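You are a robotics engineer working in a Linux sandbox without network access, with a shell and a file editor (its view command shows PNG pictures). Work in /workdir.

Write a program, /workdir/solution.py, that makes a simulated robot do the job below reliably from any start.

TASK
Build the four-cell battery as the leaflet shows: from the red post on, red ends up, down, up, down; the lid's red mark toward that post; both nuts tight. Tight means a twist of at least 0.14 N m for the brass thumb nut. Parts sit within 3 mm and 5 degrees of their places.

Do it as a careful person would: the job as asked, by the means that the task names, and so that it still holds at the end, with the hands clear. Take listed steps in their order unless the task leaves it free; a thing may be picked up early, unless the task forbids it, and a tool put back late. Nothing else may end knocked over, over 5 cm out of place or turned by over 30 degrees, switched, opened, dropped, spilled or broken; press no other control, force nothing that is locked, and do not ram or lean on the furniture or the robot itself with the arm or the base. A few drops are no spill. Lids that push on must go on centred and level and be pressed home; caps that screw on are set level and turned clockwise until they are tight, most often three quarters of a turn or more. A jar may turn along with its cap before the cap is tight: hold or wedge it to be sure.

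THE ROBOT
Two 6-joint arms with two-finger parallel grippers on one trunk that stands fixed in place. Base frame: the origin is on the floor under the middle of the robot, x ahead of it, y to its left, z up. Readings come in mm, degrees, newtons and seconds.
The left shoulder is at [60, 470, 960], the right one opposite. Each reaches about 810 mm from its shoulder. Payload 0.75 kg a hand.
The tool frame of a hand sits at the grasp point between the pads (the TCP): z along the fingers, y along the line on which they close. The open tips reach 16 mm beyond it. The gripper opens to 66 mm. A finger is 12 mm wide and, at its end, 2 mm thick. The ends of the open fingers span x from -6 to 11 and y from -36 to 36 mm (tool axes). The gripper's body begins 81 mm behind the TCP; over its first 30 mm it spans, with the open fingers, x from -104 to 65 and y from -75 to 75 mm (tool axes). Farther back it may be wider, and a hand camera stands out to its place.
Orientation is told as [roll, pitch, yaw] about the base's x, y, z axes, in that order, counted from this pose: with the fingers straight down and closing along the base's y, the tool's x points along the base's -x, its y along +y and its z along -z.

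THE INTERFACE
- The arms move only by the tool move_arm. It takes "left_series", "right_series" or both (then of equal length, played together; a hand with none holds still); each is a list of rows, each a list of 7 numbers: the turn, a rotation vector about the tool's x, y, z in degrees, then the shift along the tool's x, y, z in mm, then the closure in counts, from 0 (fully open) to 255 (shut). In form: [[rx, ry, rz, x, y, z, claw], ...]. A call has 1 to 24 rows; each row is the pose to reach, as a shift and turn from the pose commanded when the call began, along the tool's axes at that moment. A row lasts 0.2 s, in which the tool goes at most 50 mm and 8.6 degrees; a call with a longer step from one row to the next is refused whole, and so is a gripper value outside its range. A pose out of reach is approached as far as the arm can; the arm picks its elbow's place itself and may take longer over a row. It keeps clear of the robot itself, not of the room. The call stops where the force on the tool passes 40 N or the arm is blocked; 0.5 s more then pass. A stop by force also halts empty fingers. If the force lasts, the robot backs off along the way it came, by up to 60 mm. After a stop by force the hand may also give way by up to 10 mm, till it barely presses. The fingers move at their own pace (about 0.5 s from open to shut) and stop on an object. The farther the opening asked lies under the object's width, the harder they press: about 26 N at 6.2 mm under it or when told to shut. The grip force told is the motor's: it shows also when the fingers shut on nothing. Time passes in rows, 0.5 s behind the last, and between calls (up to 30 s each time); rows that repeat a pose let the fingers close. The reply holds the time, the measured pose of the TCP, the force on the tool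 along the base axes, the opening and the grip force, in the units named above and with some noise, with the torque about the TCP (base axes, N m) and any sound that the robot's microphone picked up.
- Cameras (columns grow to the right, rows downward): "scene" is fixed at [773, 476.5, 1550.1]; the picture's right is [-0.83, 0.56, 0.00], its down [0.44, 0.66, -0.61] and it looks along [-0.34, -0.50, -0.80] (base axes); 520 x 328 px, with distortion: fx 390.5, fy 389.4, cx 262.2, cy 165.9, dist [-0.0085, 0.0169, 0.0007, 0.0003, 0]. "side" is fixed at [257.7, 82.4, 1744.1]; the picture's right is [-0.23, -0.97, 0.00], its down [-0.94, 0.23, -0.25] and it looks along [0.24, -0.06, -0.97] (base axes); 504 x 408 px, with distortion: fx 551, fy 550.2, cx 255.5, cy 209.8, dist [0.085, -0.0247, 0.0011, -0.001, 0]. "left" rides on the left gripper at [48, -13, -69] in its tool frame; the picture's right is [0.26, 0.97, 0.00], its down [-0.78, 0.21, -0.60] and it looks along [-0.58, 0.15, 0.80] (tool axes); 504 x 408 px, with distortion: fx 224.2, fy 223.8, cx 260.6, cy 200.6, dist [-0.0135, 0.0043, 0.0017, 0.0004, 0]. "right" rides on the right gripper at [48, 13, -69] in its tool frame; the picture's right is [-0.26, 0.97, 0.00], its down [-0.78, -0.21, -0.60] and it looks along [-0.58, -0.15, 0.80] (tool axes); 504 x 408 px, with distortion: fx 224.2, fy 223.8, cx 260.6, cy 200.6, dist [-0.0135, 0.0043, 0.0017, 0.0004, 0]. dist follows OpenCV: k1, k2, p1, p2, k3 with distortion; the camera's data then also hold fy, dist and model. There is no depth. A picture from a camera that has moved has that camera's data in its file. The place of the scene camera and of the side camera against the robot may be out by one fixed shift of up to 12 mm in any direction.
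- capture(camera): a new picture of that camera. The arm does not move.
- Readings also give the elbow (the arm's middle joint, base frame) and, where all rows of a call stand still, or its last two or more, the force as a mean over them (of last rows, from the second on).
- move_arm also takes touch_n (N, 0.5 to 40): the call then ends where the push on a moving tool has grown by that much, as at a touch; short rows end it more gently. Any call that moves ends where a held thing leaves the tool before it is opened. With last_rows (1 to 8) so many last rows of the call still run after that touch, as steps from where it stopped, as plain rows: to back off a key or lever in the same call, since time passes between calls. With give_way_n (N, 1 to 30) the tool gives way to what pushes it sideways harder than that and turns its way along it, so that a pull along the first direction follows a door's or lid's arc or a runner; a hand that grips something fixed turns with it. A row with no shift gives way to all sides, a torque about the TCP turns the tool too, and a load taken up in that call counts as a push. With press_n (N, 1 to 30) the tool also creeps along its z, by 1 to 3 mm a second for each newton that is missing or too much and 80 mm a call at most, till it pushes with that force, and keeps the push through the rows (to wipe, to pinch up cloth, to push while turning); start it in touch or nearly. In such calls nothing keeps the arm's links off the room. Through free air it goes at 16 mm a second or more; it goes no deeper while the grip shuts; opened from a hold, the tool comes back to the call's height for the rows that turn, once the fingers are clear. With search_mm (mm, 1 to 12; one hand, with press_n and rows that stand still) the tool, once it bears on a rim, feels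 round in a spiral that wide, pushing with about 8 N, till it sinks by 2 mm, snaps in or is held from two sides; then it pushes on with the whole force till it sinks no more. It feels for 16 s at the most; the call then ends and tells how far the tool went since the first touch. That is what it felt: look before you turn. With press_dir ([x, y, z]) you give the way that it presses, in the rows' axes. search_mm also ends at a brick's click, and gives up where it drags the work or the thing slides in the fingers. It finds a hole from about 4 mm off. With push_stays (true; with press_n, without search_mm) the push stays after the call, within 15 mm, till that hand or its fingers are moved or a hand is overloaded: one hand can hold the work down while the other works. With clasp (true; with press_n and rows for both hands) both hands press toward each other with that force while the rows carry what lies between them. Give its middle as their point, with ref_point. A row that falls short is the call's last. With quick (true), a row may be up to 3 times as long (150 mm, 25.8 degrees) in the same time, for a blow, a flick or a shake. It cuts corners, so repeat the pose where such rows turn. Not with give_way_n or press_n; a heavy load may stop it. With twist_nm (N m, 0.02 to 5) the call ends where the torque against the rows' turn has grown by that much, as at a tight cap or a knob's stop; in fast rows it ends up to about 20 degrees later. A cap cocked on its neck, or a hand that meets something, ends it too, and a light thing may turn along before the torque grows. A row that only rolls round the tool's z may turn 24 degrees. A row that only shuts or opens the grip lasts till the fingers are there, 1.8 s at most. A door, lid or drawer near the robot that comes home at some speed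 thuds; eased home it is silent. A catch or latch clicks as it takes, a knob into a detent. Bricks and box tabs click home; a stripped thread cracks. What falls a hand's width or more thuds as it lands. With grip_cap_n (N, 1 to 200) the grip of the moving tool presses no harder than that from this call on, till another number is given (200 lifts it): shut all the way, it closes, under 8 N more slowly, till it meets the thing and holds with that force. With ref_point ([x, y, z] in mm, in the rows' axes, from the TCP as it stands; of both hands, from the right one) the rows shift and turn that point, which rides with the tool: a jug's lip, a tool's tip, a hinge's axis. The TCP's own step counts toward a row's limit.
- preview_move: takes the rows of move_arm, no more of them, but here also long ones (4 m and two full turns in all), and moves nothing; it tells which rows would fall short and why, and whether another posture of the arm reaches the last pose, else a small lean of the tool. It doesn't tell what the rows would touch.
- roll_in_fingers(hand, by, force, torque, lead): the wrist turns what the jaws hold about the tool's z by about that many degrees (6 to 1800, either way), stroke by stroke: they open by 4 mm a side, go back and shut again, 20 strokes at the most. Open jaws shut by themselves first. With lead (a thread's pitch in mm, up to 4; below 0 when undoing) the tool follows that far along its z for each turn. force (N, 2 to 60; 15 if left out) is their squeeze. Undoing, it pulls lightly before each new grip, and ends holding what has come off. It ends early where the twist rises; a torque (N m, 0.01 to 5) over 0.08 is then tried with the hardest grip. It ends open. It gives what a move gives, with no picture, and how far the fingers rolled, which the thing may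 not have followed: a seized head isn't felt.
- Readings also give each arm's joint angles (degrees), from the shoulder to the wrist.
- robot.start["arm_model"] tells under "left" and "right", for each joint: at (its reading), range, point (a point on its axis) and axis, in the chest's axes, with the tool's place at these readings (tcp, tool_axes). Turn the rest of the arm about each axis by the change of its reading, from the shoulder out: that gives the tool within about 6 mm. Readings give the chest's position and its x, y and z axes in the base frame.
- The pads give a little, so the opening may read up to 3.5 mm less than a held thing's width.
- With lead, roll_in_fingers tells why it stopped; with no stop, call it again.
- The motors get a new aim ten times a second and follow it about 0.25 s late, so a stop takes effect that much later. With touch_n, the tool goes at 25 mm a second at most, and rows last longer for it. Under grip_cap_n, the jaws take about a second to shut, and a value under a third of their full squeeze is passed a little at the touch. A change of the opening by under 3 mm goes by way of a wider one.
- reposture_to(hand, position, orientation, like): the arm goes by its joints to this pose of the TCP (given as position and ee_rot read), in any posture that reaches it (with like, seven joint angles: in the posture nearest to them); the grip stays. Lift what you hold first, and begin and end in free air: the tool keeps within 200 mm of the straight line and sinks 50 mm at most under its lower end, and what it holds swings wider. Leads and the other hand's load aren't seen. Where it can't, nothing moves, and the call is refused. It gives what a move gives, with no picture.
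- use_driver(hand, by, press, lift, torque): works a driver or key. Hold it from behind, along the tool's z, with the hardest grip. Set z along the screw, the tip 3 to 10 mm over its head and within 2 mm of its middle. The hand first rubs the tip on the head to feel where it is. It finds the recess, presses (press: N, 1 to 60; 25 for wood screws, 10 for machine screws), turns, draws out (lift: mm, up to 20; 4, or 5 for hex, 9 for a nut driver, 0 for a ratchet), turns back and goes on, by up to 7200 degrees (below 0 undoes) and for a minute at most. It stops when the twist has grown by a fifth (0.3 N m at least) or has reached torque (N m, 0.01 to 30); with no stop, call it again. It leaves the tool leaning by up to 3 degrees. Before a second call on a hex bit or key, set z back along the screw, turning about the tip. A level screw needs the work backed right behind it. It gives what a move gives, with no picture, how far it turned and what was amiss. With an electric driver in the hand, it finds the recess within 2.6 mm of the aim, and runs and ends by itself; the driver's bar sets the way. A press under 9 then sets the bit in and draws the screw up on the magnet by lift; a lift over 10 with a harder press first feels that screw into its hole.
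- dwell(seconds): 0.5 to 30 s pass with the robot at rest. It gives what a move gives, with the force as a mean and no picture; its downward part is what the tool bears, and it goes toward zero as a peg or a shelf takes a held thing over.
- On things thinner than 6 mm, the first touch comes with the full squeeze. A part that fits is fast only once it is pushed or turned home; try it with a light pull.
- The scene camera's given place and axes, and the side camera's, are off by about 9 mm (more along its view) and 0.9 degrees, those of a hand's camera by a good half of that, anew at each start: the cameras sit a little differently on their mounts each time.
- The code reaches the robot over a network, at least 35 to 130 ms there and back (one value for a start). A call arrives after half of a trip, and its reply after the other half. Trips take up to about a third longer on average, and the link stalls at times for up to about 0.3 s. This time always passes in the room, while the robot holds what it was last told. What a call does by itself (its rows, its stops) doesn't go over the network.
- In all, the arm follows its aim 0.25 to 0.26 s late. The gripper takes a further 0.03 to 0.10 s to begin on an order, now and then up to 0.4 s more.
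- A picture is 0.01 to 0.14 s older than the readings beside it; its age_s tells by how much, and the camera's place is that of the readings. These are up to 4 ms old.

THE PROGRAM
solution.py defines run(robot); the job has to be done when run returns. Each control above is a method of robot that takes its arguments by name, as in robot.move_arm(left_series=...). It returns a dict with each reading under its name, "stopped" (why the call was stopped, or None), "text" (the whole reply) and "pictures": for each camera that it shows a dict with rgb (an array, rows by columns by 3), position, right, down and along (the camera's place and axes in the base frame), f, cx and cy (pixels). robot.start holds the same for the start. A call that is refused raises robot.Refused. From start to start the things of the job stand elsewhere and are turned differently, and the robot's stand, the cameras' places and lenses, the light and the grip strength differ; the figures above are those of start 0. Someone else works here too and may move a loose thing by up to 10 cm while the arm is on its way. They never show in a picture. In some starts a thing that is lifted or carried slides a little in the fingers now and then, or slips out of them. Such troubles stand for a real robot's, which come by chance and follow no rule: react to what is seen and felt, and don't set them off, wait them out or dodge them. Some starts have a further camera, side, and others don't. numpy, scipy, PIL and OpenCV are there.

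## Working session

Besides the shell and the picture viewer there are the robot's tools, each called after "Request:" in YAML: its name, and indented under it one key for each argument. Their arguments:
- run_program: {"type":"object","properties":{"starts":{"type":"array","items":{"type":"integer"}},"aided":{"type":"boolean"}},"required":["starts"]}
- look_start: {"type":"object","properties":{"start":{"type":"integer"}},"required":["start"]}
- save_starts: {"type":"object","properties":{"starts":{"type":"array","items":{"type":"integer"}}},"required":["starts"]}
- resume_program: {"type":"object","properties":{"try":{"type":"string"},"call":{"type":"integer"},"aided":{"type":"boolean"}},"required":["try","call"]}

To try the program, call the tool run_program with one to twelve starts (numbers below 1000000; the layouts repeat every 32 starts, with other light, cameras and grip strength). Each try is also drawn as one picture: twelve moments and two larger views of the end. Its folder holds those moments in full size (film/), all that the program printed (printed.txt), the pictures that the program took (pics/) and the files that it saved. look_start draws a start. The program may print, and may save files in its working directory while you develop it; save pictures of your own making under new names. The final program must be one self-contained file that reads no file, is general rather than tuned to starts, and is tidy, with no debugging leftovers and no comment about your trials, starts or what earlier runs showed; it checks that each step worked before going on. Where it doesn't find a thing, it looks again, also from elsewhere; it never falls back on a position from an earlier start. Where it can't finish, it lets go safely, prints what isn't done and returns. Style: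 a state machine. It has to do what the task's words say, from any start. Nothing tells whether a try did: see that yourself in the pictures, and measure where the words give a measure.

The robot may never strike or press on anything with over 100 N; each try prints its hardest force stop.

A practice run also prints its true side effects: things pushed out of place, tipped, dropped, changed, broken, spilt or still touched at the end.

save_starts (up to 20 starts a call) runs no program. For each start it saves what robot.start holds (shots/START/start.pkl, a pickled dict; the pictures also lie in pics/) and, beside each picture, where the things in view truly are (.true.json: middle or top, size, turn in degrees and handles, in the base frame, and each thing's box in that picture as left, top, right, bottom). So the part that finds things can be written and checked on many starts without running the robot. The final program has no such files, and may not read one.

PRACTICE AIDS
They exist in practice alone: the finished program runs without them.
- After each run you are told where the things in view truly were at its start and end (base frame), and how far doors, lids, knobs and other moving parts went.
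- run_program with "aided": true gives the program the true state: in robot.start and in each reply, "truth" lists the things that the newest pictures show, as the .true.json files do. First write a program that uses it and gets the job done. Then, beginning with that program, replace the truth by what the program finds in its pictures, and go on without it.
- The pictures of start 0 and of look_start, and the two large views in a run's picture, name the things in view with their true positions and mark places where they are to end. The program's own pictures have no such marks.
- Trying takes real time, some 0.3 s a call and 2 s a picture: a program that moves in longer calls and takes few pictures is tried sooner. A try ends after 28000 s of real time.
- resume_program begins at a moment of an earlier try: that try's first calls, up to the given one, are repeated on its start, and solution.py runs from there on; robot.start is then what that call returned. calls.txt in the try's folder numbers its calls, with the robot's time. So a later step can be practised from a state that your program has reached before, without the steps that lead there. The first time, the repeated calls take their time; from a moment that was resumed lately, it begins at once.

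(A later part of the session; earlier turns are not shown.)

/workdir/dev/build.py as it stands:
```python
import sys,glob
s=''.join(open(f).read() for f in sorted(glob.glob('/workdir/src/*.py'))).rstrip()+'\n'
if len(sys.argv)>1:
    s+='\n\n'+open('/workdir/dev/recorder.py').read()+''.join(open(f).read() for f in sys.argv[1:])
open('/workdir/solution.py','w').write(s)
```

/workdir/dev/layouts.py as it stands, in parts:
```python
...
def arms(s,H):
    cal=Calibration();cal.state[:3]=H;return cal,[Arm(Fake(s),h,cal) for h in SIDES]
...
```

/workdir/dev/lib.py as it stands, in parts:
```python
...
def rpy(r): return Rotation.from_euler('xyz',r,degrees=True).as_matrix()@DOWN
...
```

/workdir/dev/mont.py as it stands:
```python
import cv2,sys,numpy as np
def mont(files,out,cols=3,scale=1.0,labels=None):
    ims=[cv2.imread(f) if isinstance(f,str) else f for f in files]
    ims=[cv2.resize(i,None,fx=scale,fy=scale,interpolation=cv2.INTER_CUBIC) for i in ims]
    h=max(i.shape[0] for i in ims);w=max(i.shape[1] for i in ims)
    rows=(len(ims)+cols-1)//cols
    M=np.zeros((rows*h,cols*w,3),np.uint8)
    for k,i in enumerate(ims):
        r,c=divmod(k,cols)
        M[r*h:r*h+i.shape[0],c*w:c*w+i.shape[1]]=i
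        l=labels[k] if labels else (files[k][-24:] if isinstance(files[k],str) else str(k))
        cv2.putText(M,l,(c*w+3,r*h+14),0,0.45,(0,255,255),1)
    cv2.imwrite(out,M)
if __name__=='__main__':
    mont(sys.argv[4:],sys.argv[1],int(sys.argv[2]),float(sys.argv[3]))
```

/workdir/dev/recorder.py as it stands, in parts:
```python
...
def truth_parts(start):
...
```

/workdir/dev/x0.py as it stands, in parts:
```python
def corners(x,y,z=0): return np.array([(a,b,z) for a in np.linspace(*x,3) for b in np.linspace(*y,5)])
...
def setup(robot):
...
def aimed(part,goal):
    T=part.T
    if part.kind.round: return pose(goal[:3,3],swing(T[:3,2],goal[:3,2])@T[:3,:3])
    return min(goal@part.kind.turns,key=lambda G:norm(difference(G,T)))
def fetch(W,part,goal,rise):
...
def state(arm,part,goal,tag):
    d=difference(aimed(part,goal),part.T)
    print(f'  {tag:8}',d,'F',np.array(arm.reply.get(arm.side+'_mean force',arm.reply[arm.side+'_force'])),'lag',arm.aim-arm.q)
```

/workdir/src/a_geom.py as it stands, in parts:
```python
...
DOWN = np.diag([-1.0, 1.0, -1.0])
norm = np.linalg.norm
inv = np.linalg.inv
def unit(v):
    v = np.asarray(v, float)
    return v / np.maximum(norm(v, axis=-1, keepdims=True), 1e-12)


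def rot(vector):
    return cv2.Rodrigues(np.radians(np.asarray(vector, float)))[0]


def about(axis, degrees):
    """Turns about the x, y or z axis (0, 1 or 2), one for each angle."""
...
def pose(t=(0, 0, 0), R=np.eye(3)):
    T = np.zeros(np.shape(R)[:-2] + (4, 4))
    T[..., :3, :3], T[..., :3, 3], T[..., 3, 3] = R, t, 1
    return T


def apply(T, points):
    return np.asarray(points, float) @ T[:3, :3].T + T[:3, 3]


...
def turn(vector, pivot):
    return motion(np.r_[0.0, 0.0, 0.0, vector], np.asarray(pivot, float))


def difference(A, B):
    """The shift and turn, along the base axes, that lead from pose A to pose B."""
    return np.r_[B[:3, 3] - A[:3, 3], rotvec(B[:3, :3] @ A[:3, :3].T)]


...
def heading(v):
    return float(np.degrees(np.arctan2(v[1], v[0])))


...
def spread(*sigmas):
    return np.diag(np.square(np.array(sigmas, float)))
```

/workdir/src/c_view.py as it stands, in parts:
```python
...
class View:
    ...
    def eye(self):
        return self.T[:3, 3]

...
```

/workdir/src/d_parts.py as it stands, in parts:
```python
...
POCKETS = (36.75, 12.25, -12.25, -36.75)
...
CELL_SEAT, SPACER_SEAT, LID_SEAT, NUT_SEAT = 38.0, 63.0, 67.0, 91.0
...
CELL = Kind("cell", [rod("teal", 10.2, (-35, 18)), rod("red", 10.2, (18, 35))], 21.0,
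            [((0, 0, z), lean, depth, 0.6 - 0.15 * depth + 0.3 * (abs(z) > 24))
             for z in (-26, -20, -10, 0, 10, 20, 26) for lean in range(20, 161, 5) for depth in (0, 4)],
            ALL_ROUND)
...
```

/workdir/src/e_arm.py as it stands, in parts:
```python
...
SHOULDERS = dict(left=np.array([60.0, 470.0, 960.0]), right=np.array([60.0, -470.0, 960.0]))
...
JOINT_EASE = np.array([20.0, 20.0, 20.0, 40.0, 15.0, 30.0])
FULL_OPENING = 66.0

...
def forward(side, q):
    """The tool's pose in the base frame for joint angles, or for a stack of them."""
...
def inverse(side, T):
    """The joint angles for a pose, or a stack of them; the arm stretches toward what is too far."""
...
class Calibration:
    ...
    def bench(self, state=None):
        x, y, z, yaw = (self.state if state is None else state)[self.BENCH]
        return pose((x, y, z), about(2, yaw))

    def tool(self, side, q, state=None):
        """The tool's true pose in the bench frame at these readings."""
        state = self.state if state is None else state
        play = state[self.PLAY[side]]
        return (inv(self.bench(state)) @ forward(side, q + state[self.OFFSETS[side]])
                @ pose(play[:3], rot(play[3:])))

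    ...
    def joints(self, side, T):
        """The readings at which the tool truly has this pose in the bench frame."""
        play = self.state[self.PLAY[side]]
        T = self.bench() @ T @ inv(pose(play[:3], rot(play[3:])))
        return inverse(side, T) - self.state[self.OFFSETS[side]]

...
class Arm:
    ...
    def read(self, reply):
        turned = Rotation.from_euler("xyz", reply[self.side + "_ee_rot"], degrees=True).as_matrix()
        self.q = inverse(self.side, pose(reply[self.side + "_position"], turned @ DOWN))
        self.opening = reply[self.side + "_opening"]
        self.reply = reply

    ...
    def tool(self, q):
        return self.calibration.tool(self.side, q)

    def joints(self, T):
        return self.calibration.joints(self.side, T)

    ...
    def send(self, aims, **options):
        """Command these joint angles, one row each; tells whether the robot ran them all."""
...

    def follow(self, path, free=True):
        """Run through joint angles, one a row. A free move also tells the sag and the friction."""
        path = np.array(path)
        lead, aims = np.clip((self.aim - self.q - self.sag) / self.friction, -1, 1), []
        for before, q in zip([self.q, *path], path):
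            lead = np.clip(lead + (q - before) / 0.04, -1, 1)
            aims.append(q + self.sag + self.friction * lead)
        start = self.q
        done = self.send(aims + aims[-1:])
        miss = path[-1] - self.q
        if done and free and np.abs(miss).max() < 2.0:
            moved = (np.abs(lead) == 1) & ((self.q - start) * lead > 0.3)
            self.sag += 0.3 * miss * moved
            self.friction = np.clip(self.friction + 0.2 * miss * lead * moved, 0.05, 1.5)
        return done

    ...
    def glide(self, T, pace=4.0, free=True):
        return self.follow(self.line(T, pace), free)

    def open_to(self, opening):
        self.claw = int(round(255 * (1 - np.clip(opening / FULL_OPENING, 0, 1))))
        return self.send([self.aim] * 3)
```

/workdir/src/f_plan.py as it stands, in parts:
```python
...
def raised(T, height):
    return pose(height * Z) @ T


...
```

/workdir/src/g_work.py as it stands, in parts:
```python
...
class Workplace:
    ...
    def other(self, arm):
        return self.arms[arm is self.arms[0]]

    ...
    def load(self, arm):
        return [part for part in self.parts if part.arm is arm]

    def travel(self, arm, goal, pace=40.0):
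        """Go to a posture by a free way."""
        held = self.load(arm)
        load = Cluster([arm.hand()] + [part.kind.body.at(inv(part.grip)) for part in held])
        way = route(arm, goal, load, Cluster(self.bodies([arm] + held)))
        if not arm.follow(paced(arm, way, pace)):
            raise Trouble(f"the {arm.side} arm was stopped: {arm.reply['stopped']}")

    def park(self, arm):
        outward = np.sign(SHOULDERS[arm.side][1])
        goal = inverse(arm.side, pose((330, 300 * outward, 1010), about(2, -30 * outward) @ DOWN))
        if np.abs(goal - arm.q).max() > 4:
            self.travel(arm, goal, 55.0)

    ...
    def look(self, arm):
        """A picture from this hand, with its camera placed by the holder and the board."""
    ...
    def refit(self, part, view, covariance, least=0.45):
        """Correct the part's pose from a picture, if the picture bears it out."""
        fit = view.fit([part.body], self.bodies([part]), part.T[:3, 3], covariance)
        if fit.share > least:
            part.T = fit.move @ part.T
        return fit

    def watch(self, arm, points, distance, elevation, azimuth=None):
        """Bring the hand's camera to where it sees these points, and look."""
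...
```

View /workdir/pics/a.png

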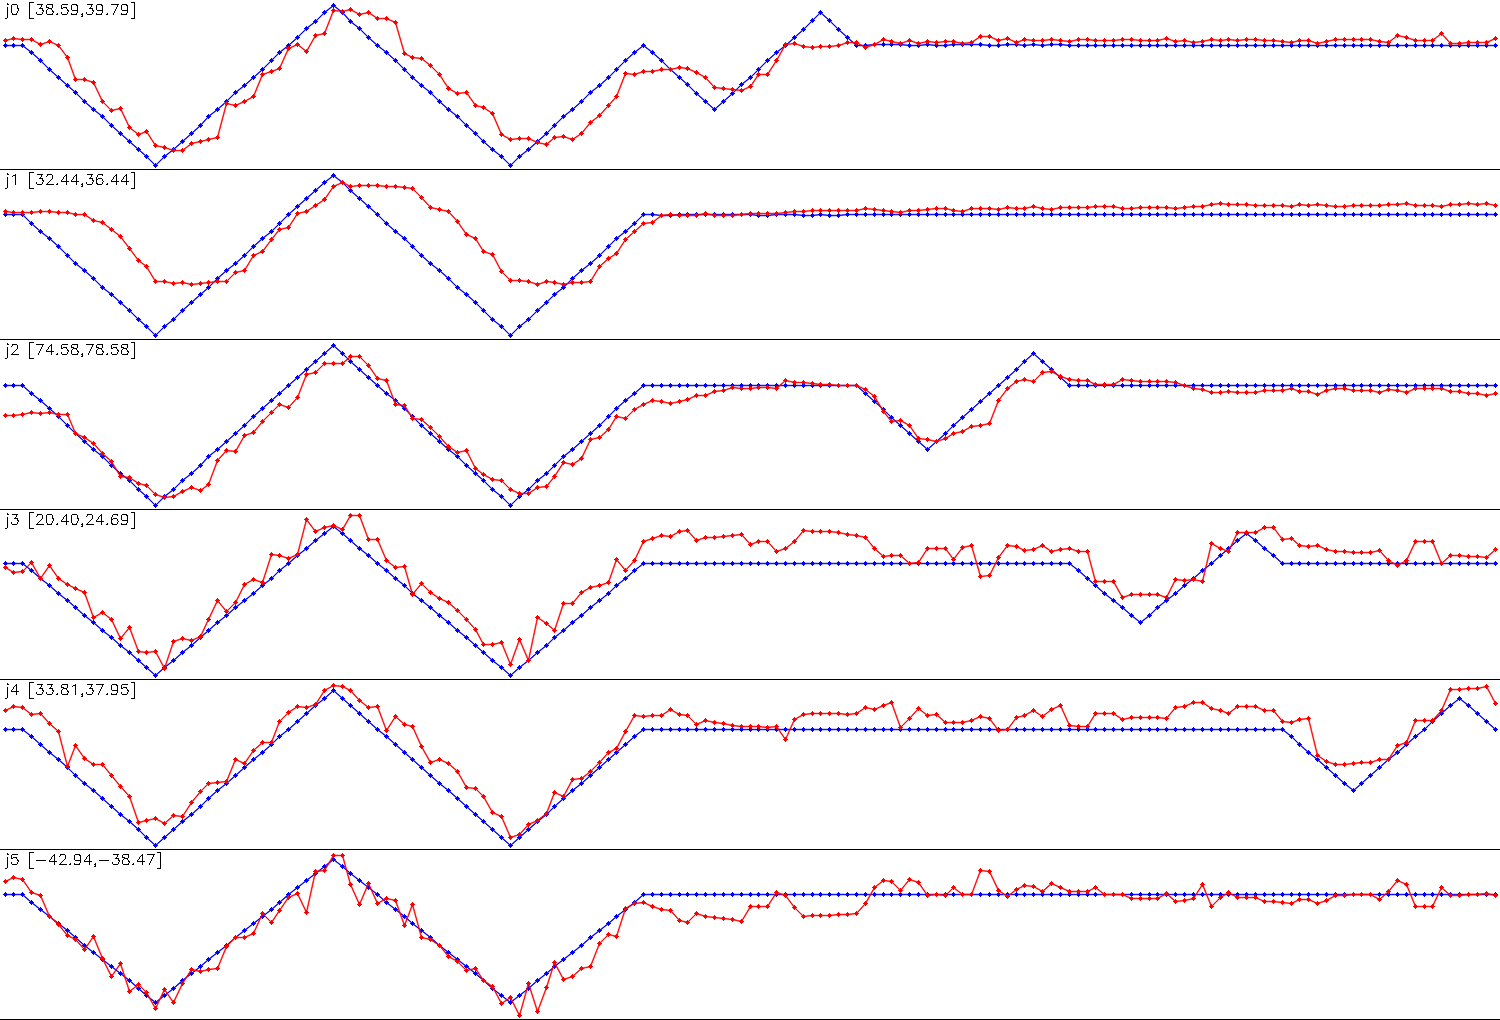

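```bash
cd /workdir && cat > dev/x2.py <<'E'
def main(robot):
    W=Workplace(robot);H,W.parts=truth_parts(robot.start);W.calibration.state[:3]=H
    for a in W.arms: W.park(a)
    out={}
    a=W.arms[1];T=pose((-50,-30,110),about(2,50)@about(1,-45)@DOWN);q=a.joints(T);W.travel(a,q)
    def series(name,f,n=10):
        Q=[];A=[];t=a.reply['time']
        for k in range(n): f(k);Q.append(a.q);A.append(a.aim)
        Q=np.array(Q);A=np.array(A);P=forward(a.side,Q)[:,:3,3]-forward(a.side,A)[:,:3,3];out[name]=(Q,A)
        print(f'{name:10} lag',(A-Q).mean(0),'sd',(A-Q).std(0),'tcp',P.std(0),'t',round((a.reply['time']-t)/n,1))
    c=a.aim.copy()
    series('still1',lambda k:a.send([c]))
    series('still5',lambda k:a.send([c]*5))
    series('dwell',lambda k:a.read(robot.dwell(seconds=2)),5)
    e=np.array([0,0,0,0,0,1.])
    series('tiny1',lambda k:a.send([c+e*.02*(-1)**k]))
    series('tiny+hold',lambda k:a.send([c+e*.02*(-1)**k]*4))
    series('tiny10',lambda k:a.send([c+e*.02*(-1)**j for j in range(10)]))
    series('roll3',lambda k:a.send([c+e*3,c]))
    series('roll3+hold',lambda k:a.send([c+e*3,c,c,c]))
    up=a.joints(raised(T,10))-q
    series('z10',lambda k:a.send([c+up*x for x in(1,1,.8,.6,.4,.2,0)]))
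    series('z10+hold',lambda k:a.send([c+up*x for x in(1,1,.8,.6,.4,.2,0,0,0)]))
    # stiffness: press the shut fingers on the board
    a.open_to(0);T=pose((-45,-60,30),about(2,50)@about(1,-30)@DOWN);W.travel(a,a.joints(T));a.glide(raised(T,-14),2,False)
    c=a.aim.copy();q=a.q.copy();rng=np.random.default_rng(0);D=[]
    for k in range(40):
        d=np.r_[rng.normal(size=2)*3,-rng.uniform(2,14)];x=c+a.joints(pose(d)@a.tool(q))-q+rng.normal(size=6)*[0,0,0,1,.5,1]
        a.send([x]*4);D.append((a.aim,a.q,a.reply['right_mean force'],a.reply['right_wrist_torque']))
    out['press']=D;a.glide(raised(T,30));_pickle.dump(out,open('out.pkl','wb'))
E
python3 dev/build.py dev/x0.py dev/x2.py
```

```text
(no output)
```

Request:
run_program:
  starts: [1]
  aided: true

```text
start 1: the program ran to its end; ended at 222 s after 142 calls; force stops 0; side effects: none; picture: runs/009_start1/film.png
truly, at the start (base frame, mm): teal cell middle [440.0, 150.0, 769.0], turned 0.0 degrees; teal cell middle [440.0, 45.0, 769.0], turned 0.0 degrees; teal cell middle [500.0, 150.0, 769.0], turned 0.0 degrees; teal cell middle [500.0, 45.0, 769.0], turned 0.0 degrees; white spacer middle [440.0, -275.0, 763.0], turned -90.0 degrees; grey contact lid middle [510.0, -275.0, 774.0], turned -90.0 degrees; brass thumb nut middle [423.0, -101.0, 766.0], turned 73.0 degrees; brass thumb nut middle [374.0, -28.0, 757.0], turned 163.0 degrees; roll stick middle [495.0, 302.0, 816.0], turned to -0.0 degrees (shut -25.0, open 25.0); cell holder middle [485.0, -90.0, 807.0], turned -90.0 degrees; transmitter power button middle [495.0, 350.0, 792.0], slid to -0.0 (shut 0.0, open 2.0); cream pack board middle [475.0, -90.0, 758.0], turned -90.0 degrees; radio transmitter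 middle [518.0, 350.0, 771.0], turned -90.0 degrees; throttle stick middle [483.0, 398.0, 813.0], turned to -25.0 degrees (shut -25.0, open 25.0); arming switch middle [550.0, 418.0, 806.0], turned to -25.0 degrees (shut -25.0, open 25.0); cell leaflet middle [655.0, -60.0, 883.0], turned -90.0 degrees
truly, at the end (base frame, mm): teal cell middle [440.0, 150.0, 769.0], turned 0.0 degrees; teal cell middle [440.0, 45.0, 769.0], turned 0.0 degrees; teal cell middle [500.0, 150.0, 769.0], turned 0.0 degrees; teal cell middle [500.0, 45.0, 769.0], turned 0.0 degrees; white spacer middle [440.0, -275.0, 763.0], turned -90.0 degrees; grey contact lid middle [510.0, -275.0, 774.0], turned -90.0 degrees; brass thumb nut middle [423.0, -101.0, 766.0], turned 73.0 degrees; brass thumb nut middle [374.0, -28.0, 757.0], turned 163.0 degrees; cell holder middle [485.0, -90.0, 807.0], turned -90.0 degrees; cream pack board middle [475.0, -90.0, 758.0], turned -90.0 degrees; cell leaflet middle [655.0, -60.0, 883.0], turned -90.0 degrees; roll stick middle [495.0, 302.0, 816.0], turned to -0.0 degrees (shut -25.0, open 25.0); throttle stick middle [483.0, 398.0, 813.0], turned to -25.0 degrees (shut -25.0, open 25.0); transmitter power button middle [495.0, 350.0, 792.0], slid to -0.0 (shut 0.0, open 2.0); radio transmitter middle [518.0, 350.0, 771.0], turned -90.0 degrees; arming switch middle [550.0, 418.0, 806.0], turned to -25.0 degrees (shut -25.0, open 25.0)
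truly, parts that move: roll stick turns from -25 (shut) to 25 (open) degrees: -0 at the start, -0 to -0 on the way, -0 at the end; transmitter power button slides from 0 (shut) to 2 (open) mm: -0 at the start, -0 to -0 on the way, -0 at the end; throttle stick turns from -25 (shut) to 25 (open) degrees: -25 at the start, -25 to -25 on the way, -25 at the end; arming switch turns from -25 (shut) to 25 (open) degrees: -25 at the start, -25 to -25 on the way, -25 at the end; tare button slides from 0 (shut) to 2 (open) mm: -0 at the start, -0 to -0 on the way, -0 at the end
still1     lag [ 0.28  0.52  0.24  2.02 -0.56 -2.  ] sd [0.03 0.05 0.07 0.43 0.05 0.44] tcp [0.36 0.2  0.64] t 0.8
still5     lag [ 0.21  0.37  0.08  1.82 -0.45 -1.88] sd [0.03 0.05 0.04 0.44 0.05 0.46] tcp [0.3  0.1  0.61] t 1.6
dwell      lag [ 0.19  0.25  0.06  2.01 -0.4  -2.07] sd [0.01 0.03 0.02 0.42 0.01 0.42] tcp [0.07 0.04 0.24] t 2.6
tiny1      lag [ 0.15  0.19  0.1   2.39 -0.38 -2.47] sd [0.03 0.01 0.02 0.1  0.02 0.13] tcp [0.13 0.18 0.05] t 0.8
tiny+hold  lag [ 0.07  0.14  0.14  2.36 -0.3  -2.42] sd [0.03 0.02 0.01 0.14 0.05 0.13] tcp [0.05 0.1  0.12] t 1.4
tiny10     lag [ 0.04  0.03  0.16  2.32 -0.27 -2.38] sd [0.02 0.03 0.04 1.04 0.04 0.96] tcp [0.06 0.16 0.26] t 2.6
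roll3      lag [ 0.04  0.    0.16  0.42 -0.13 -0.69] sd [0.03 0.02 0.03 1.73 0.1  1.83] tcp [0.37 0.36 0.35] t 1.0
roll3+hold lag [-0.01 -0.01  0.14  1.1  -0.2  -1.34] sd [0.02 0.01 0.04 1.73 0.11 1.69] tcp [0.3  0.41 0.52] t 1.4
z10        lag [-0.05  0.43  0.15 -0.45 -0.23  0.36] sd [0.02 0.02 0.02 0.83 0.05 0.86] tcp [0.1  0.13 0.28] t 2.0
z10+hold   lag [-0.07  0.46  0.12 -1.11 -0.2   0.93] sd [0.01 0.01 0.02 0.58 0.04 0.59] tcp [0.08 0.06 0.11] t 2.4
calls 142 cpu 1
```

```bash
cd /workdir && cat > dev/t13.py <<'E'
from lib import *
def jacobian(h,q):
    T=forward(h,q);return np.array([difference(T,forward(h,q+e*1e-3))/1e-3 for e in np.eye(6)]).T
def torques(h,q,F,M):
    J=jacobian(h,q);return np.degrees(J[:3].T@F/1000)+J[3:].T@M
if __name__=='__main__':
  o=pickle.load(open(sys.argv[1]+'/out.pkl','rb'));print(o['still1'][0][0])
  D=o['press'];A=np.array([d[0]-d[1] for d in D]);B=np.array([torques('right',d[1],np.array(d[2]),np.array(d[3])) for d in D]);print(D[0][1])
  for j in range(6):
    p=np.polyfit(A[:,j],B[:,j],1);print(j,'kp',np.degrees(-p[0]).round(1),'zero at',(-p[1]/p[0]).round(2),'corr',np.corrcoef(A[:,j],B[:,j])[0,1].round(2),'range',A[:,j].min().round(2),A[:,j].max().round(2),'res',(B[:,j]-np.polyval(p,A[:,j])).std().round(3))
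E
python3 dev/t13.py runs/009_start1
python3 - <<'E'
s=open('/workdir/dev/x2.py').read()
i=s.index("    c=a.aim.copy()\n");j=s.index("    # stiffness")
s=s[:i]+'''    c=a.aim.copy();print(c);rng=np.random.default_rng(1)
    for name,n,hold in (('step1',1,0),('step1+hold',1,3)):
        series(name,lambda k:a.send([c+np.array([0,0,.25*(k-5),0,0,0])]*(1+hold)))
    up=a.joints(raised(T,10))-q
    series('z10+hold',lambda k:a.send([c+up*x for x in(1,1,.8,.6,.4,.2,0,0,0)]))
    def shifted(k,xs):
        d=a.joints(pose(np.r_[rng.normal(size=2),0])@T)-q;a.send([c+d+up*x for x in xs])
    series('z10 rnd',lambda k:shifted(k,(1,1,.8,.6,.4,.2,0,0,0)))
    series('z30 rnd',lambda k:shifted(k,(1.5,3,3,2.5,2,1.6,1.3,1,.8,.6,.4,.2,0,0,0)))
    def run_up(k,r):
        d=a.joints(pose(np.r_[rng.normal(size=2),0])@T)-q;a.send([c+d+r*x for x in(1,1,.75,.5,.25,0,0,0)])
    series('runup',lambda k:run_up(k,np.array([.8,-2.5,1.5,2,2,2])))
    a.open_to(0);return
'''
s=s.replace("about(2,50)@about(1,-45)","about(2,60)@about(1,-30)").replace("(-50,-30,110)","(0,0,140)")
open('/workdir/dev/x2b.py','w').write(s)
E
python3 dev/build.py dev/x0.py dev/x2b.py
```

```text
[ 40.34  19.85 114.67  80.93   6.85 -87.82]
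[ 37.79  32.48 108.7   36.59  11.12 -46.21]
0 kp 63.8 zero at -0.15 corr -0.93 range -1.02 0.5 res 0.184
1 kp 167.1 zero at -0.67 corr -0.82 range -0.09 1.62 res 0.944
2 kp 180.1 zero at 0.03 corr -0.91 range -0.38 1.34 res 0.659
3 kp 0.8 zero at 5.47 corr -0.14 range -2.33 1.7 res 0.092
4 kp 59.2 zero at -0.48 corr -0.48 range -1.09 0.4 res 0.602
5 kp -0.1 zero at -2.4 corr 0.02 range -2.1 2.38 res 0.054
```

Request:
run_program:
  starts: [1,7]
  aided: true

```text
start 1: the program ran to its end; ended at 135 s after 64 calls; force stops 0; side effects: none; picture: runs/010_start1/film.png
truly, at the start (base frame, mm): teal cell middle [440.0, 150.0, 769.0], turned 0.0 degrees; teal cell middle [440.0, 45.0, 769.0], turned 0.0 degrees; teal cell middle [500.0, 150.0, 769.0], turned 0.0 degrees; teal cell middle [500.0, 45.0, 769.0], turned 0.0 degrees; white spacer middle [440.0, -275.0, 763.0], turned -90.0 degrees; grey contact lid middle [510.0, -275.0, 774.0], turned -90.0 degrees; brass thumb nut middle [423.0, -101.0, 766.0], turned 73.0 degrees; brass thumb nut middle [374.0, -28.0, 757.0], turned 163.0 degrees; roll stick middle [495.0, 302.0, 816.0], turned to -0.0 degrees (shut -25.0, open 25.0); cell holder middle [485.0, -90.0, 807.0], turned -90.0 degrees; transmitter power button middle [495.0, 350.0, 792.0], slid to -0.0 (shut 0.0, open 2.0); cream pack board middle [475.0, -90.0, 758.0], turned -90.0 degrees; radio transmitter middle [518.0, 350.0, 771.0], turned -90.0 degrees; throttle stick middle [483.0, 398.0, 813.0], turned to -25.0 degrees (shut -25.0, open 25.0); arming switch middle [550.0, 418.0, 806.0], turned to -25.0 degrees (shut -25.0, open 25.0); cell leaflet middle [655.0, -60.0, 883.0], turned -90.0 degrees
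truly, at the end (base frame, mm): teal cell middle [440.0, 150.0, 769.0], turned 0.0 degrees; teal cell middle [440.0, 45.0, 769.0], turned 0.0 degrees; teal cell middle [500.0, 150.0, 769.0], turned 0.0 degrees; teal cell middle [500.0, 45.0, 769.0], turned 0.0 degrees; white spacer middle [440.0, -275.0, 763.0], turned -90.0 degrees; grey contact lid middle [510.0, -275.0, 774.0], turned -90.0 degrees; brass thumb nut middle [423.0, -101.0, 766.0], turned 73.0 degrees; brass thumb nut middle [374.0, -28.0, 757.0], turned 163.0 degrees; cell holder middle [485.0, -90.0, 807.0], turned -90.0 degrees; cream pack board middle [475.0, -90.0, 758.0], turned -90.0 degrees; cell leaflet middle [655.0, -60.0, 883.0], turned -90.0 degrees; roll stick middle [495.0, 302.0, 816.0], turned to -0.0 degrees (shut -25.0, open 25.0); throttle stick middle [483.0, 398.0, 813.0], turned to -25.0 degrees (shut -25.0, open 25.0); transmitter power button middle [495.0, 350.0, 792.0], slid to -0.0 (shut 0.0, open 2.0); radio transmitter middle [518.0, 350.0, 771.0], turned -90.0 degrees; arming switch middle [550.0, 418.0, 806.0], turned to -25.0 degrees (shut -25.0, open 25.0)
truly, parts that move: roll stick turns from -25 (shut) to 25 (open) degrees: -0 at the start, -0 to -0 on the way, -0 at the end; transmitter power button slides from 0 (shut) to 2 (open) mm: -0 at the start, -0 to -0 on the way, -0 at the end; throttle stick turns from -25 (shut) to 25 (open) degrees: -25 at the start, -25 to -25 on the way, -25 at the end; arming switch turns from -25 (shut) to 25 (open) degrees: -25 at the start, -25 to -25 on the way, -25 at the end; tare button slides from 0 (shut) to 2 (open) mm: -0 at the start, -0 to -0 on the way, -0 at the end
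[ 38.23  30.04  83.31  16.96  39.25 -32.52]
step1      lag [ 0.13  0.21  0.33 -0.33 -0.31  0.33] sd [0.02 0.03 0.35 0.14 0.1  0.12] tcp [1.21 1.32 2.05] t 0.8
step1+hold lag [ 0.09  0.07  0.35 -0.32 -0.27  0.24] sd [0.02 0.04 0.29 0.12 0.11 0.09] tcp [1.18 1.25 1.73] t 1.4
z10+hold   lag [ 0.05 -0.02  0.6  -0.09 -0.64 -0.14] sd [0.01 0.03 0.11 0.05 0.08 0.08] tcp [0.29 0.41 0.45] t 2.4
z10 rnd    lag [ 0.02 -0.07  0.72 -0.07 -0.7  -0.17] sd [0.08 0.1  0.09 0.07 0.07 0.09] tcp [0.62 0.55 0.58] t 2.4
z30 rnd    lag [-0.05  0.23  0.75 -0.09 -0.67 -0.12] sd [0.08 0.06 0.08 0.06 0.07 0.09] tcp [0.55 0.59 0.52] t 3.6
runup      lag [-0.2   0.26 -0.2  -0.3  -0.51 -0.16] sd [0.05 0.06 0.12 0.23 0.15 0.25] tcp [0.46 0.33 0.39] t 2.2
calls 64 cpu 1

start 7: the program ran to its end; ended at 140 s after 64 calls; force stops 0; side effects: none; picture: runs/010_start7/film.png
truly, at the start (base frame, mm): teal cell middle [490.0, 250.0, 769.0], turned 0.0 degrees; teal cell middle [490.0, 145.0, 769.0], turned 0.0 degrees; teal cell middle [550.0, 250.0, 769.0], turned 0.0 degrees; teal cell middle [550.0, 145.0, 769.0], turned 0.0 degrees; white spacer middle [488.0, -199.0, 763.0], turned 113.0 degrees; grey contact lid middle [560.0, -175.0, 774.0], turned -90.0 degrees; brass thumb nut middle [422.0, -133.0, 757.0], turned -89.0 degrees; brass thumb nut middle [491.0, 10.0, 766.0], turned 76.0 degrees; roll stick middle [545.0, 402.0, 816.0], turned to -0.0 degrees (shut -25.0, open 25.0); radio transmitter middle [568.0, 450.0, 771.0], turned -90.0 degrees; cell holder middle [535.0, 10.0, 807.0], turned -90.0 degrees; cream pack board middle [525.0, 10.0, 758.0], turned -90.0 degrees; arming switch middle [600.0, 518.0, 806.0], turned to -25.0 degrees (shut -25.0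, open 25.0); cell leaflet middle [705.0, 40.0, 883.0], turned -90.0 degrees
truly, at the end (base frame, mm): teal cell middle [490.0, 250.0, 769.0], turned 0.0 degrees; teal cell middle [490.0, 145.0, 769.0], turned 0.0 degrees; teal cell middle [550.0, 250.0, 769.0], turned 0.0 degrees; teal cell middle [550.0, 145.0, 769.0], turned 0.0 degrees; white spacer middle [488.0, -199.0, 763.0], turned 113.0 degrees; grey contact lid middle [560.0, -175.0, 774.0], turned -90.0 degrees; brass thumb nut middle [422.0, -133.0, 757.0], turned -89.0 degrees; brass thumb nut middle [491.0, 10.0, 766.0], turned 76.0 degrees; cell holder middle [535.0, 10.0, 807.0], turned -90.0 degrees; cream pack board middle [525.0, 10.0, 758.0], turned -90.0 degrees; cell leaflet middle [705.0, 40.0, 883.0], turned -90.0 degrees; roll stick middle [545.0, 402.0, 816.0], turned to -0.0 degrees (shut -25.0, open 25.0); throttle stick middle [533.0, 498.0, 813.0], turned to -25.0 degrees (shut -25.0, open 25.0); radio transmitter middle [568.0, 450.0, 771.0], turned -90.0 degrees; motor bell middle [836.0, -180.0, 925.0], turned to 0.0 degrees (shut 0.0, open 360.0); red propeller nut middle [836.0, -180.0, 947.0], turned -90.0 degrees
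truly, parts that move: roll stick turns from -25 (shut) to 25 (open) degrees: -0 at the start, -0 to -0 on the way, -0 at the end; arming switch turns from -25 (shut) to 25 (open) degrees: -25 at the start, -25 to -25 on the way, -25 at the end; motor bell turns from 0 (shut) to 360 (open) degrees: 0 at the start, 0 to 0 on the way, 0 at the end; throttle stick turns from -25 (shut) to 25 (open) degrees: -25 at the start, -25 to -25 on the way, -25 at the end
[ 42.98  55.07  37.29   9.78  58.79 -20.06]
step1      lag [ 0.09 -0.5   1.04 -0.24 -0.68 -0.15] sd [0.04 0.06 0.26 0.1  0.25 0.07] tcp [0.5  0.54 1.31] t 0.8
step1+hold lag [ 0.07 -0.83  1.48 -0.12 -0.92 -0.18] sd [0.01 0.17 0.44 0.09 0.36 0.1 ] tcp [0.51 0.36 1.18] t 1.4
z10+hold   lag [ 0.06 -1.    1.86 -0.16 -1.08 -0.27] sd [0.01 0.08 0.46 0.04 0.24 0.09] tcp [0.47 0.54 2.22] t 2.4
z10 rnd    lag [ 0.07 -1.14  1.86 -0.16 -1.09 -0.3 ] sd [0.05 0.24 0.33 0.03 0.17 0.07] tcp [0.62 0.6  3.38] t 2.4
z30 rnd    lag [ 0.07 -0.94  1.81 -0.15 -1.06 -0.25] sd [0.07 0.43 0.38 0.05 0.18 0.07] tcp [0.85 0.93 5.81] t 3.6
runup      lag [-0.11 -0.51  1.26 -0.16 -1.17 -0.53] sd [0.02 0.17 0.35 0.1  0.29 0.17] tcp [0.73 0.48 1.28] t 2.2
calls 64 cpu 1
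```

```bash
cd /workdir && cat > dev/t14.py <<'E'
from lib import *
from t13 import torques
def track(run,h):
    L=pickle.load(open(glob.glob(f'runs/{run}*')[0]+'/log.pkl','rb'));r=L[0][2];T=pose(r[h+'_position'],rpy(r[h+'_ee_rot']));out=[]
    for n,(name,kw,r) in enumerate(L[1:],1):
        if h+'_series' not in kw: continue
        rows=np.array(kw[h+'_series']);A=[T@pose(x[3:6],rot(x[:3])) for x in rows];T=A[-1];Tr=pose(r[h+'_position'],rpy(r[h+'_ee_rot']))
        out.append(dict(n=n,aims=inverse(h,np.array(A)),aim=inverse(h,T),q=inverse(h,Tr),d=difference(T,Tr),r=r,F=np.array(r.get(h+'_mean force',r[h+'_force'])),M=np.array(r[h+'_wrist_torque']),kw=kw))
    return out
if __name__=='__main__':
    h=sys.argv[2]
    for e in track(sys.argv[1],h)[int(sys.argv[3]):int(sys.argv[4]):int(sys.argv[5])]: print(e['n'],len(e['aims']),'q',e['q'][1:3],'lag',e['aim']-e['q'],'d',e['d'][:3].round(1),'tau',torques(h,e['q'],e['F'],e['M'])[:3])
E
python3 dev/t14.py 010_start7 right 0 64 2
```

```text
2 9 q [ -7.63 107.82] lag [ 0.25 -0.42  0.17 -0.59 -0.09  0.52] d [ 0.4  1.  -1.4] tau [ 0.02 -0.03 -1.65]
4 1 q [55.5  35.47] lag [ 0.14 -0.43  0.57 -0.34 -0.55 -0.24] d [ 0.2 -0.6 -1.9] tau [-0.01 -0.99 -1.27]
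6 1 q [55.62 35.31] lag [ 0.12 -0.55  1.23 -0.31 -0.79 -0.02] d [0.9 0.4 0.8] tau [-0.38 -1.18 -1.31]
8 1 q [55.59 35.81] lag [ 0.09 -0.52  1.23 -0.35 -1.18 -0.13] d [-0.3  0.1  0.6] tau [0.21 0.84 1.66]
10 1 q [55.6  36.59] lag [ 0.07 -0.54  0.95 -0.12 -0.51 -0.14] d [ 0.9  0.4 -0.5] tau [-0.3  -1.03 -0.89]
12 1 q [55.68 36.85] lag [ 0.08 -0.61  1.19 -0.22 -0.63 -0.21] d [1.1 0.8 0.1] tau [-0.23 -1.27 -1.1 ]
14 4 q [55.58 34.89] lag [ 0.08 -0.51  1.15 -0.12 -0.77 -0.31] d [0.8 0.2 0.6] tau [ 0.08 -0.2   0.22]
16 4 q [55.65 35.64] lag [ 0.06 -0.58  0.9  -0.13 -0.7  -0.19] d [ 0.2  0.  -1.7] tau [-0.19  0.27  0.73]
18 4 q [55.99 35.35] lag [ 0.05 -0.92  1.69 -0.16 -1.17 -0.18] d [ 0.5  0.7 -1.1] tau [-0.03 -0.5  -0.35]
20 4 q [56.02 35.84] lag [ 0.08 -0.95  1.7  -0.05 -0.93 -0.04] d [ 1.5  0.7 -1. ] tau [-0.11  0.19  0.33]
22 4 q [55.93 36.74] lag [ 0.07 -0.86  1.3  -0.2  -0.69 -0.12] d [ 0.9  0.8 -2.2] tau [-0.19 -0.84 -0.98]
24 9 q [56.17 35.22] lag [ 0.06 -1.1   2.07 -0.09 -1.32 -0.38] d [ 1.1  0.9 -0.9] tau [ 0.05 -0.97 -0.88]
26 9 q [56.   35.31] lag [ 0.08 -0.93  1.98 -0.15 -1.1  -0.25] d [1.6 1.2 0.9] tau [-0.03 -1.47 -1.33]
28 9 q [56.01 36.06] lag [ 0.05 -0.94  1.23 -0.16 -0.76 -0.16] d [ 0.4  0.5 -3.8] tau [-0.04 -1.01 -1.47]
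30 9 q [56.17 35.27] lag [ 0.05 -1.1   2.02 -0.13 -1.17 -0.35] d [ 1.2  1.2 -1. ] tau [ 0.23 -1.1  -1.27]
32 9 q [56.05 35.12] lag [ 0.03 -0.98  2.17 -0.15 -1.14 -0.32] d [1.5 1.9 1.6] tau [-0.24 -1.39 -1.31]
34 9 q [56.29 34.79] lag [ 0.12 -0.88  1.83 -0.2  -1.13 -0.26] d [1.4 0.6 0.5] tau [-0.21 -1.11 -1.27]
36 9 q [56.31 34.27] lag [ 0.05 -0.82  2.22 -0.18 -1.25 -0.31] d [1.5 1.8 3.6] tau [-0.06 -1.33 -1.04]
38 9 q [56.26 35.08] lag [ 0.06 -0.99  1.82 -0.2  -1.1  -0.21] d [ 0.9  1.  -0.9] tau [-0.19 -1.44 -1.56]
40 9 q [56.29 35.39] lag [ 0.09 -1.49  2.43 -0.12 -1.41 -0.42] d [ 1.6  1.1 -3.1] tau [-0.41 -1.22 -1.63]
42 9 q [56.25 35.67] lag [ 0.02 -1.25  1.76 -0.2  -1.09 -0.2 ] d [ 0.2  1.1 -4.4] tau [-0.2  -1.05 -1.66]
44 15 q [56.12 35.21] lag [ 0.02 -1.13  2.23 -0.13 -1.25 -0.24] d [1.1 1.8 0. ] tau [-0.05 -1.48 -1.54]
46 15 q [55.46 38.17] lag [ 0.09 -1.71  1.67 -0.09 -1.04 -0.29] d [  0.6   0.  -10.3] tau [-0.32 -1.   -2.32]
48 15 q [55.82 35.44] lag [ 0.07 -0.62  1.6  -0.19 -0.93 -0.23] d [1.1 1.1 2.2] tau [-0.22 -1.44 -1.31]
50 15 q [56.01 34.82] lag [ 0.27 -0.46  1.54 -0.17 -0.92 -0.17] d [ 2.9 -0.6  3.7] tau [-0.08 -1.51 -1.22]
52 15 q [56.02 37.19] lag [ 0.04 -1.57  1.29 -0.25 -0.84 -0.12] d [ -0.4   0.3 -10.9] tau [-0.12 -0.97 -2.24]
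54 8 q [55.08 37.17] lag [-0.09 -0.57  1.22 -0.23 -1.24 -0.65] d [-1.8  1.2 -0.3] tau [0.31 0.88 1.97]
56 8 q [55.74 35.78] lag [-0.13 -0.67  1.52 -0.06 -1.61 -0.71] d [-2.1  1.  -0.1] tau [0.54 0.98 2.04]
58 8 q [56.15 35.03] lag [-0.06 -0.64  1.4  -0.36 -1.51 -0.32] d [-2.2  1.  -0.2] tau [0.46 1.03 2.29]
60 8 q [55.58 36.13] lag [-0.12 -0.42  1.   -0.07 -1.23 -0.57] d [-2.2  0.7 -0.1] tau [0.31 1.07 2.33]
62 8 q [55.61 35.73] lag [-0.1  -0.26  1.02 -0.24 -0.84 -0.23] d [-1.3  1.9  2.7] tau [ 0.29 -0.1   0.68]
64 3 q [55.12 37.07] lag [-0.08 -0.52  1.12 -0.37 -1.04 -0.12] d [-1.7  1.6  0.1] tau [0.25 0.14 0.79]
```

```bash
cd /workdir && python3 dev/mont.py pics/a.png 3 1 runs/008_start1/pics/{045_right,057_right,059_right,067_right,091_left,100_left}.png
```

```text
(no output)
```

View /workdir/pics/a.png

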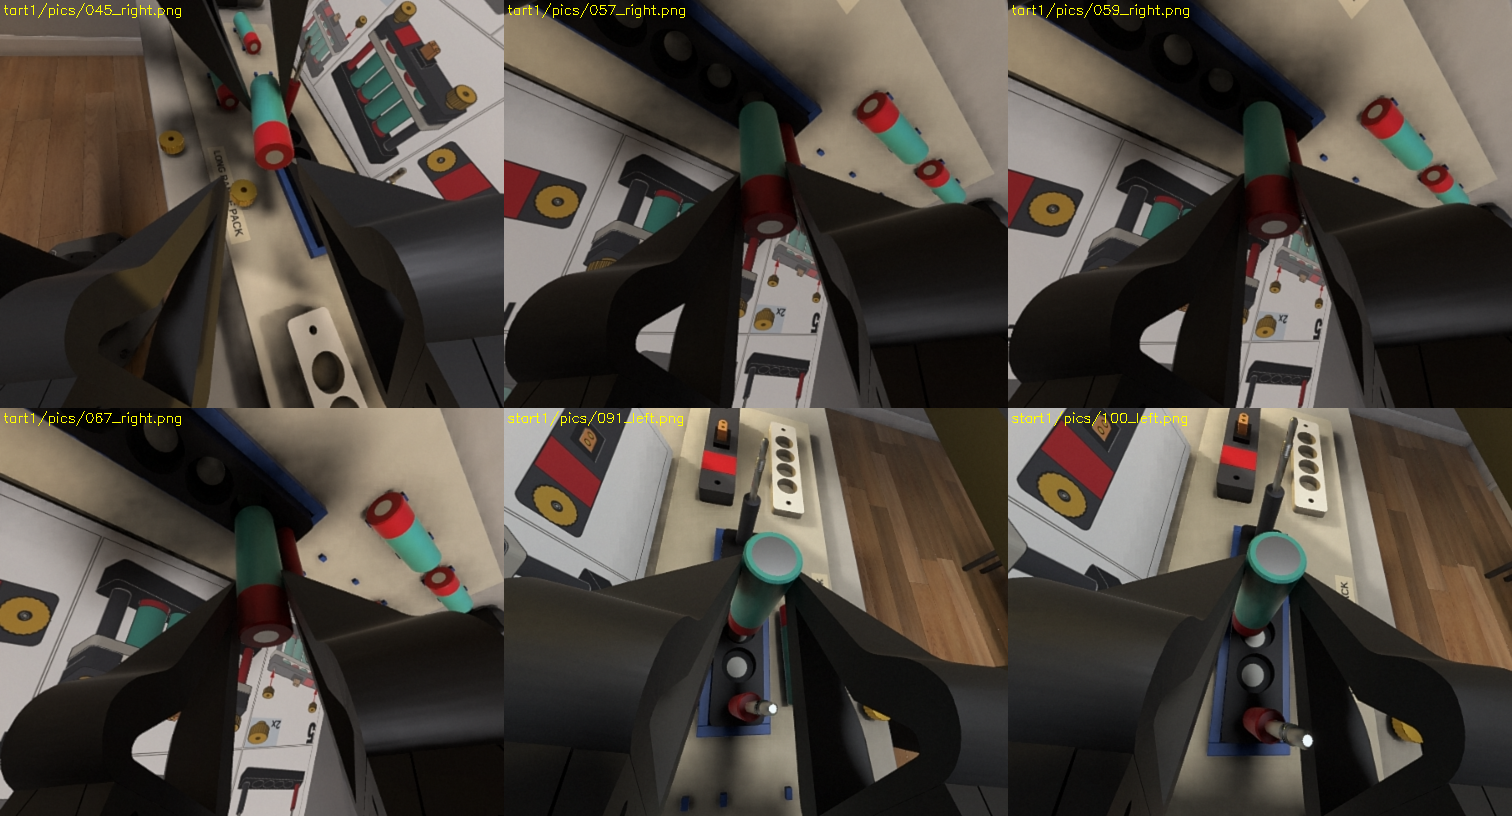

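```bash
cd /workdir && python3 - <<'E'
s=open('src/e_arm.py').read()
s=s.replace("FULL_OPENING = 66.0","JOINT_STIFFNESS = np.array([50.0, 250.0, 220.0, 10.0, 37.0, 10.0])\nFULL_OPENING = 66.0")
s=s.replace('''    def follow(self, path, free=True):
        """Run through joint angles, one a row. A free move also tells the sag and the friction."""
''','''    def give(self, point, force):
        """How far each joint's command must lead to push with this force at a point by the tool."""
        local = apply(inv(self.T), point)
        levers = np.array([apply(self.tool(self.q + step), local) - point for step in np.eye(6) * 0.01]) / 0.01
        return np.degrees(np.degrees(levers @ force / 1000) / JOINT_STIFFNESS)

    def follow(self, path, free=True, push=0.0):
        """Run through joint angles, one a row. A free move also tells the sag and the friction."""
''')
s=s.replace('''        lead, aims = np.clip((self.aim - self.q - self.sag) / self.friction, -1, 1), []
''','''        lead, aims = np.clip((self.aim - self.q - self.sag - push) / self.friction, -1, 1), []
''').replace("aims.append(q + self.sag + self.friction * lead)","aims.append(q + self.sag + push + self.friction * lead)")
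s=s.replace("self.friction = np.clip(self.friction + 0.2 * miss * lead * moved, 0.05, 1.5)","self.friction = np.clip(self.friction + 0.1 * miss * lead * moved, 0.1, 1.5)").replace("self.sag += 0.3 * miss * moved","self.sag += 0.2 * miss * moved")
open('src/e_arm.py','w').write(s)
E
cat > dev/x3.py <<'E'
def foot(part): return apply(part.T,[0,0,-35*np.sign(part.T[2,2])])
def rub(arm,part,goal,rng,force=3.,radius=2.,calls=6):
    trim=np.zeros(3);out=unit((arm.calibration.bench()[:3,3]-SHOULDERS[arm.side])*(1,1,0));tan=np.cross(Z,out);target=goal[:3,3]-35*Z;log=[]
    for k in range(calls):
        h=foot(part)[2]-3
        T=pose(trim+(min(h,13.8)-1)*Z)@aimed(part,goal)@part.grip
        t=np.arange(1,15);env=np.minimum(1,np.minimum(t,14-t)/2.)*radius*(k>0)
        off=(env*np.sin(2*np.pi*t/5.6+rng.uniform(0,6.3)))[:,None]*tan+(env*np.sin(2*np.pi*t/9+rng.uniform(0,6.3)))[:,None]*out
        if k==0: off=np.linspace(h-12.8,0,6)[1:,None]*Z
        arm.follow(arm.joints(np.array([pose(o)@T for o in off])),False,arm.give(foot(part),-force*Z))
        d=foot(part)-target;log.append(d.round(1).tolist())
        if d[2]<10.5: return k,log
        trim-=.6*d*(1,1,0)
    return None,log
def funnel(arm,part,goal,rng,force=2.5,tilt=8,sign=-1):
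    out=sign*unit((arm.calibration.bench()[:3,3]-SHOULDERS[arm.side])*(1,1,0));target=goal[:3,3]-35*Z;log=[]
    G=turn(tilt*np.cross(Z,out),target)@aimed(part,goal)@part.grip
    arm.glide(pose(19*Z-3*out)@G,3);log.append((foot(part)-target).round(1).tolist())
    pts=[17*Z-3*out,15*Z-3*out,13*Z-3*out]+[(13-k*.5)*Z+(k*.75-3)*out for k in range(1,9)]
    arm.follow(arm.joints(np.array([pose(o)@G for o in pts])),False,arm.give(foot(part),-force*Z));d=foot(part)-target;log.append(d.round(1).tolist())
    return (1 if d[2]<11.5 else None),log
def main(robot):
    W=setup(robot);rng=np.random.default_rng(0)
    part=min([p for p in W.parts if p.kind is CELL and p.T[2,3]<20],key=lambda p:norm(p.T[:3,3]))
    goal=pose((0,POCKETS[0],CELL_SEAT));arm=fetch(W,part,goal,22);other=W.other(arm)
    other.open_to(66);v=W.watch(other,corners((-15,15),(0,70),40),130,35,heading(-arm.T[:3,2])-100)
    for name,f in [('rub3/2',rub),('rub2/1.3',lambda *a:rub(*a,force=1.5,radius=1.3)),('fun-',funnel),('fun+',lambda *a:funnel(*a,sign=1))]:
        res=[]
        for k in range(8):
            arm.glide(raised(aimed(part,goal),21)@part.grip,3);T0=part.T
            fit=W.refit(part,W.look(arm),spread(1.5,1.5,1.5,2,2,2));T1=part.T
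            f2=W.refit(part,W.look(other),fit.covariance+spread(.5,.5,.5,.5,.5,.5))
            err=np.r_[rng.normal(size=2)*.8,0]
            n,log=f(arm,part,pose(err)@goal,rng);res.append(n)
            print(name,n,'own',difference(T0,T1)[:5].round(1),'obs',difference(T1,aimed(part,goal))[:0],round(f2.share,2),'err',err[:2].round(1),log)
        print('RES',name,res)
    arm.glide(raised(aimed(part,goal),21)@part.grip,3)
E
python3 dev/build.py dev/x0.py dev/x3.py
```

```text
(no output)
```

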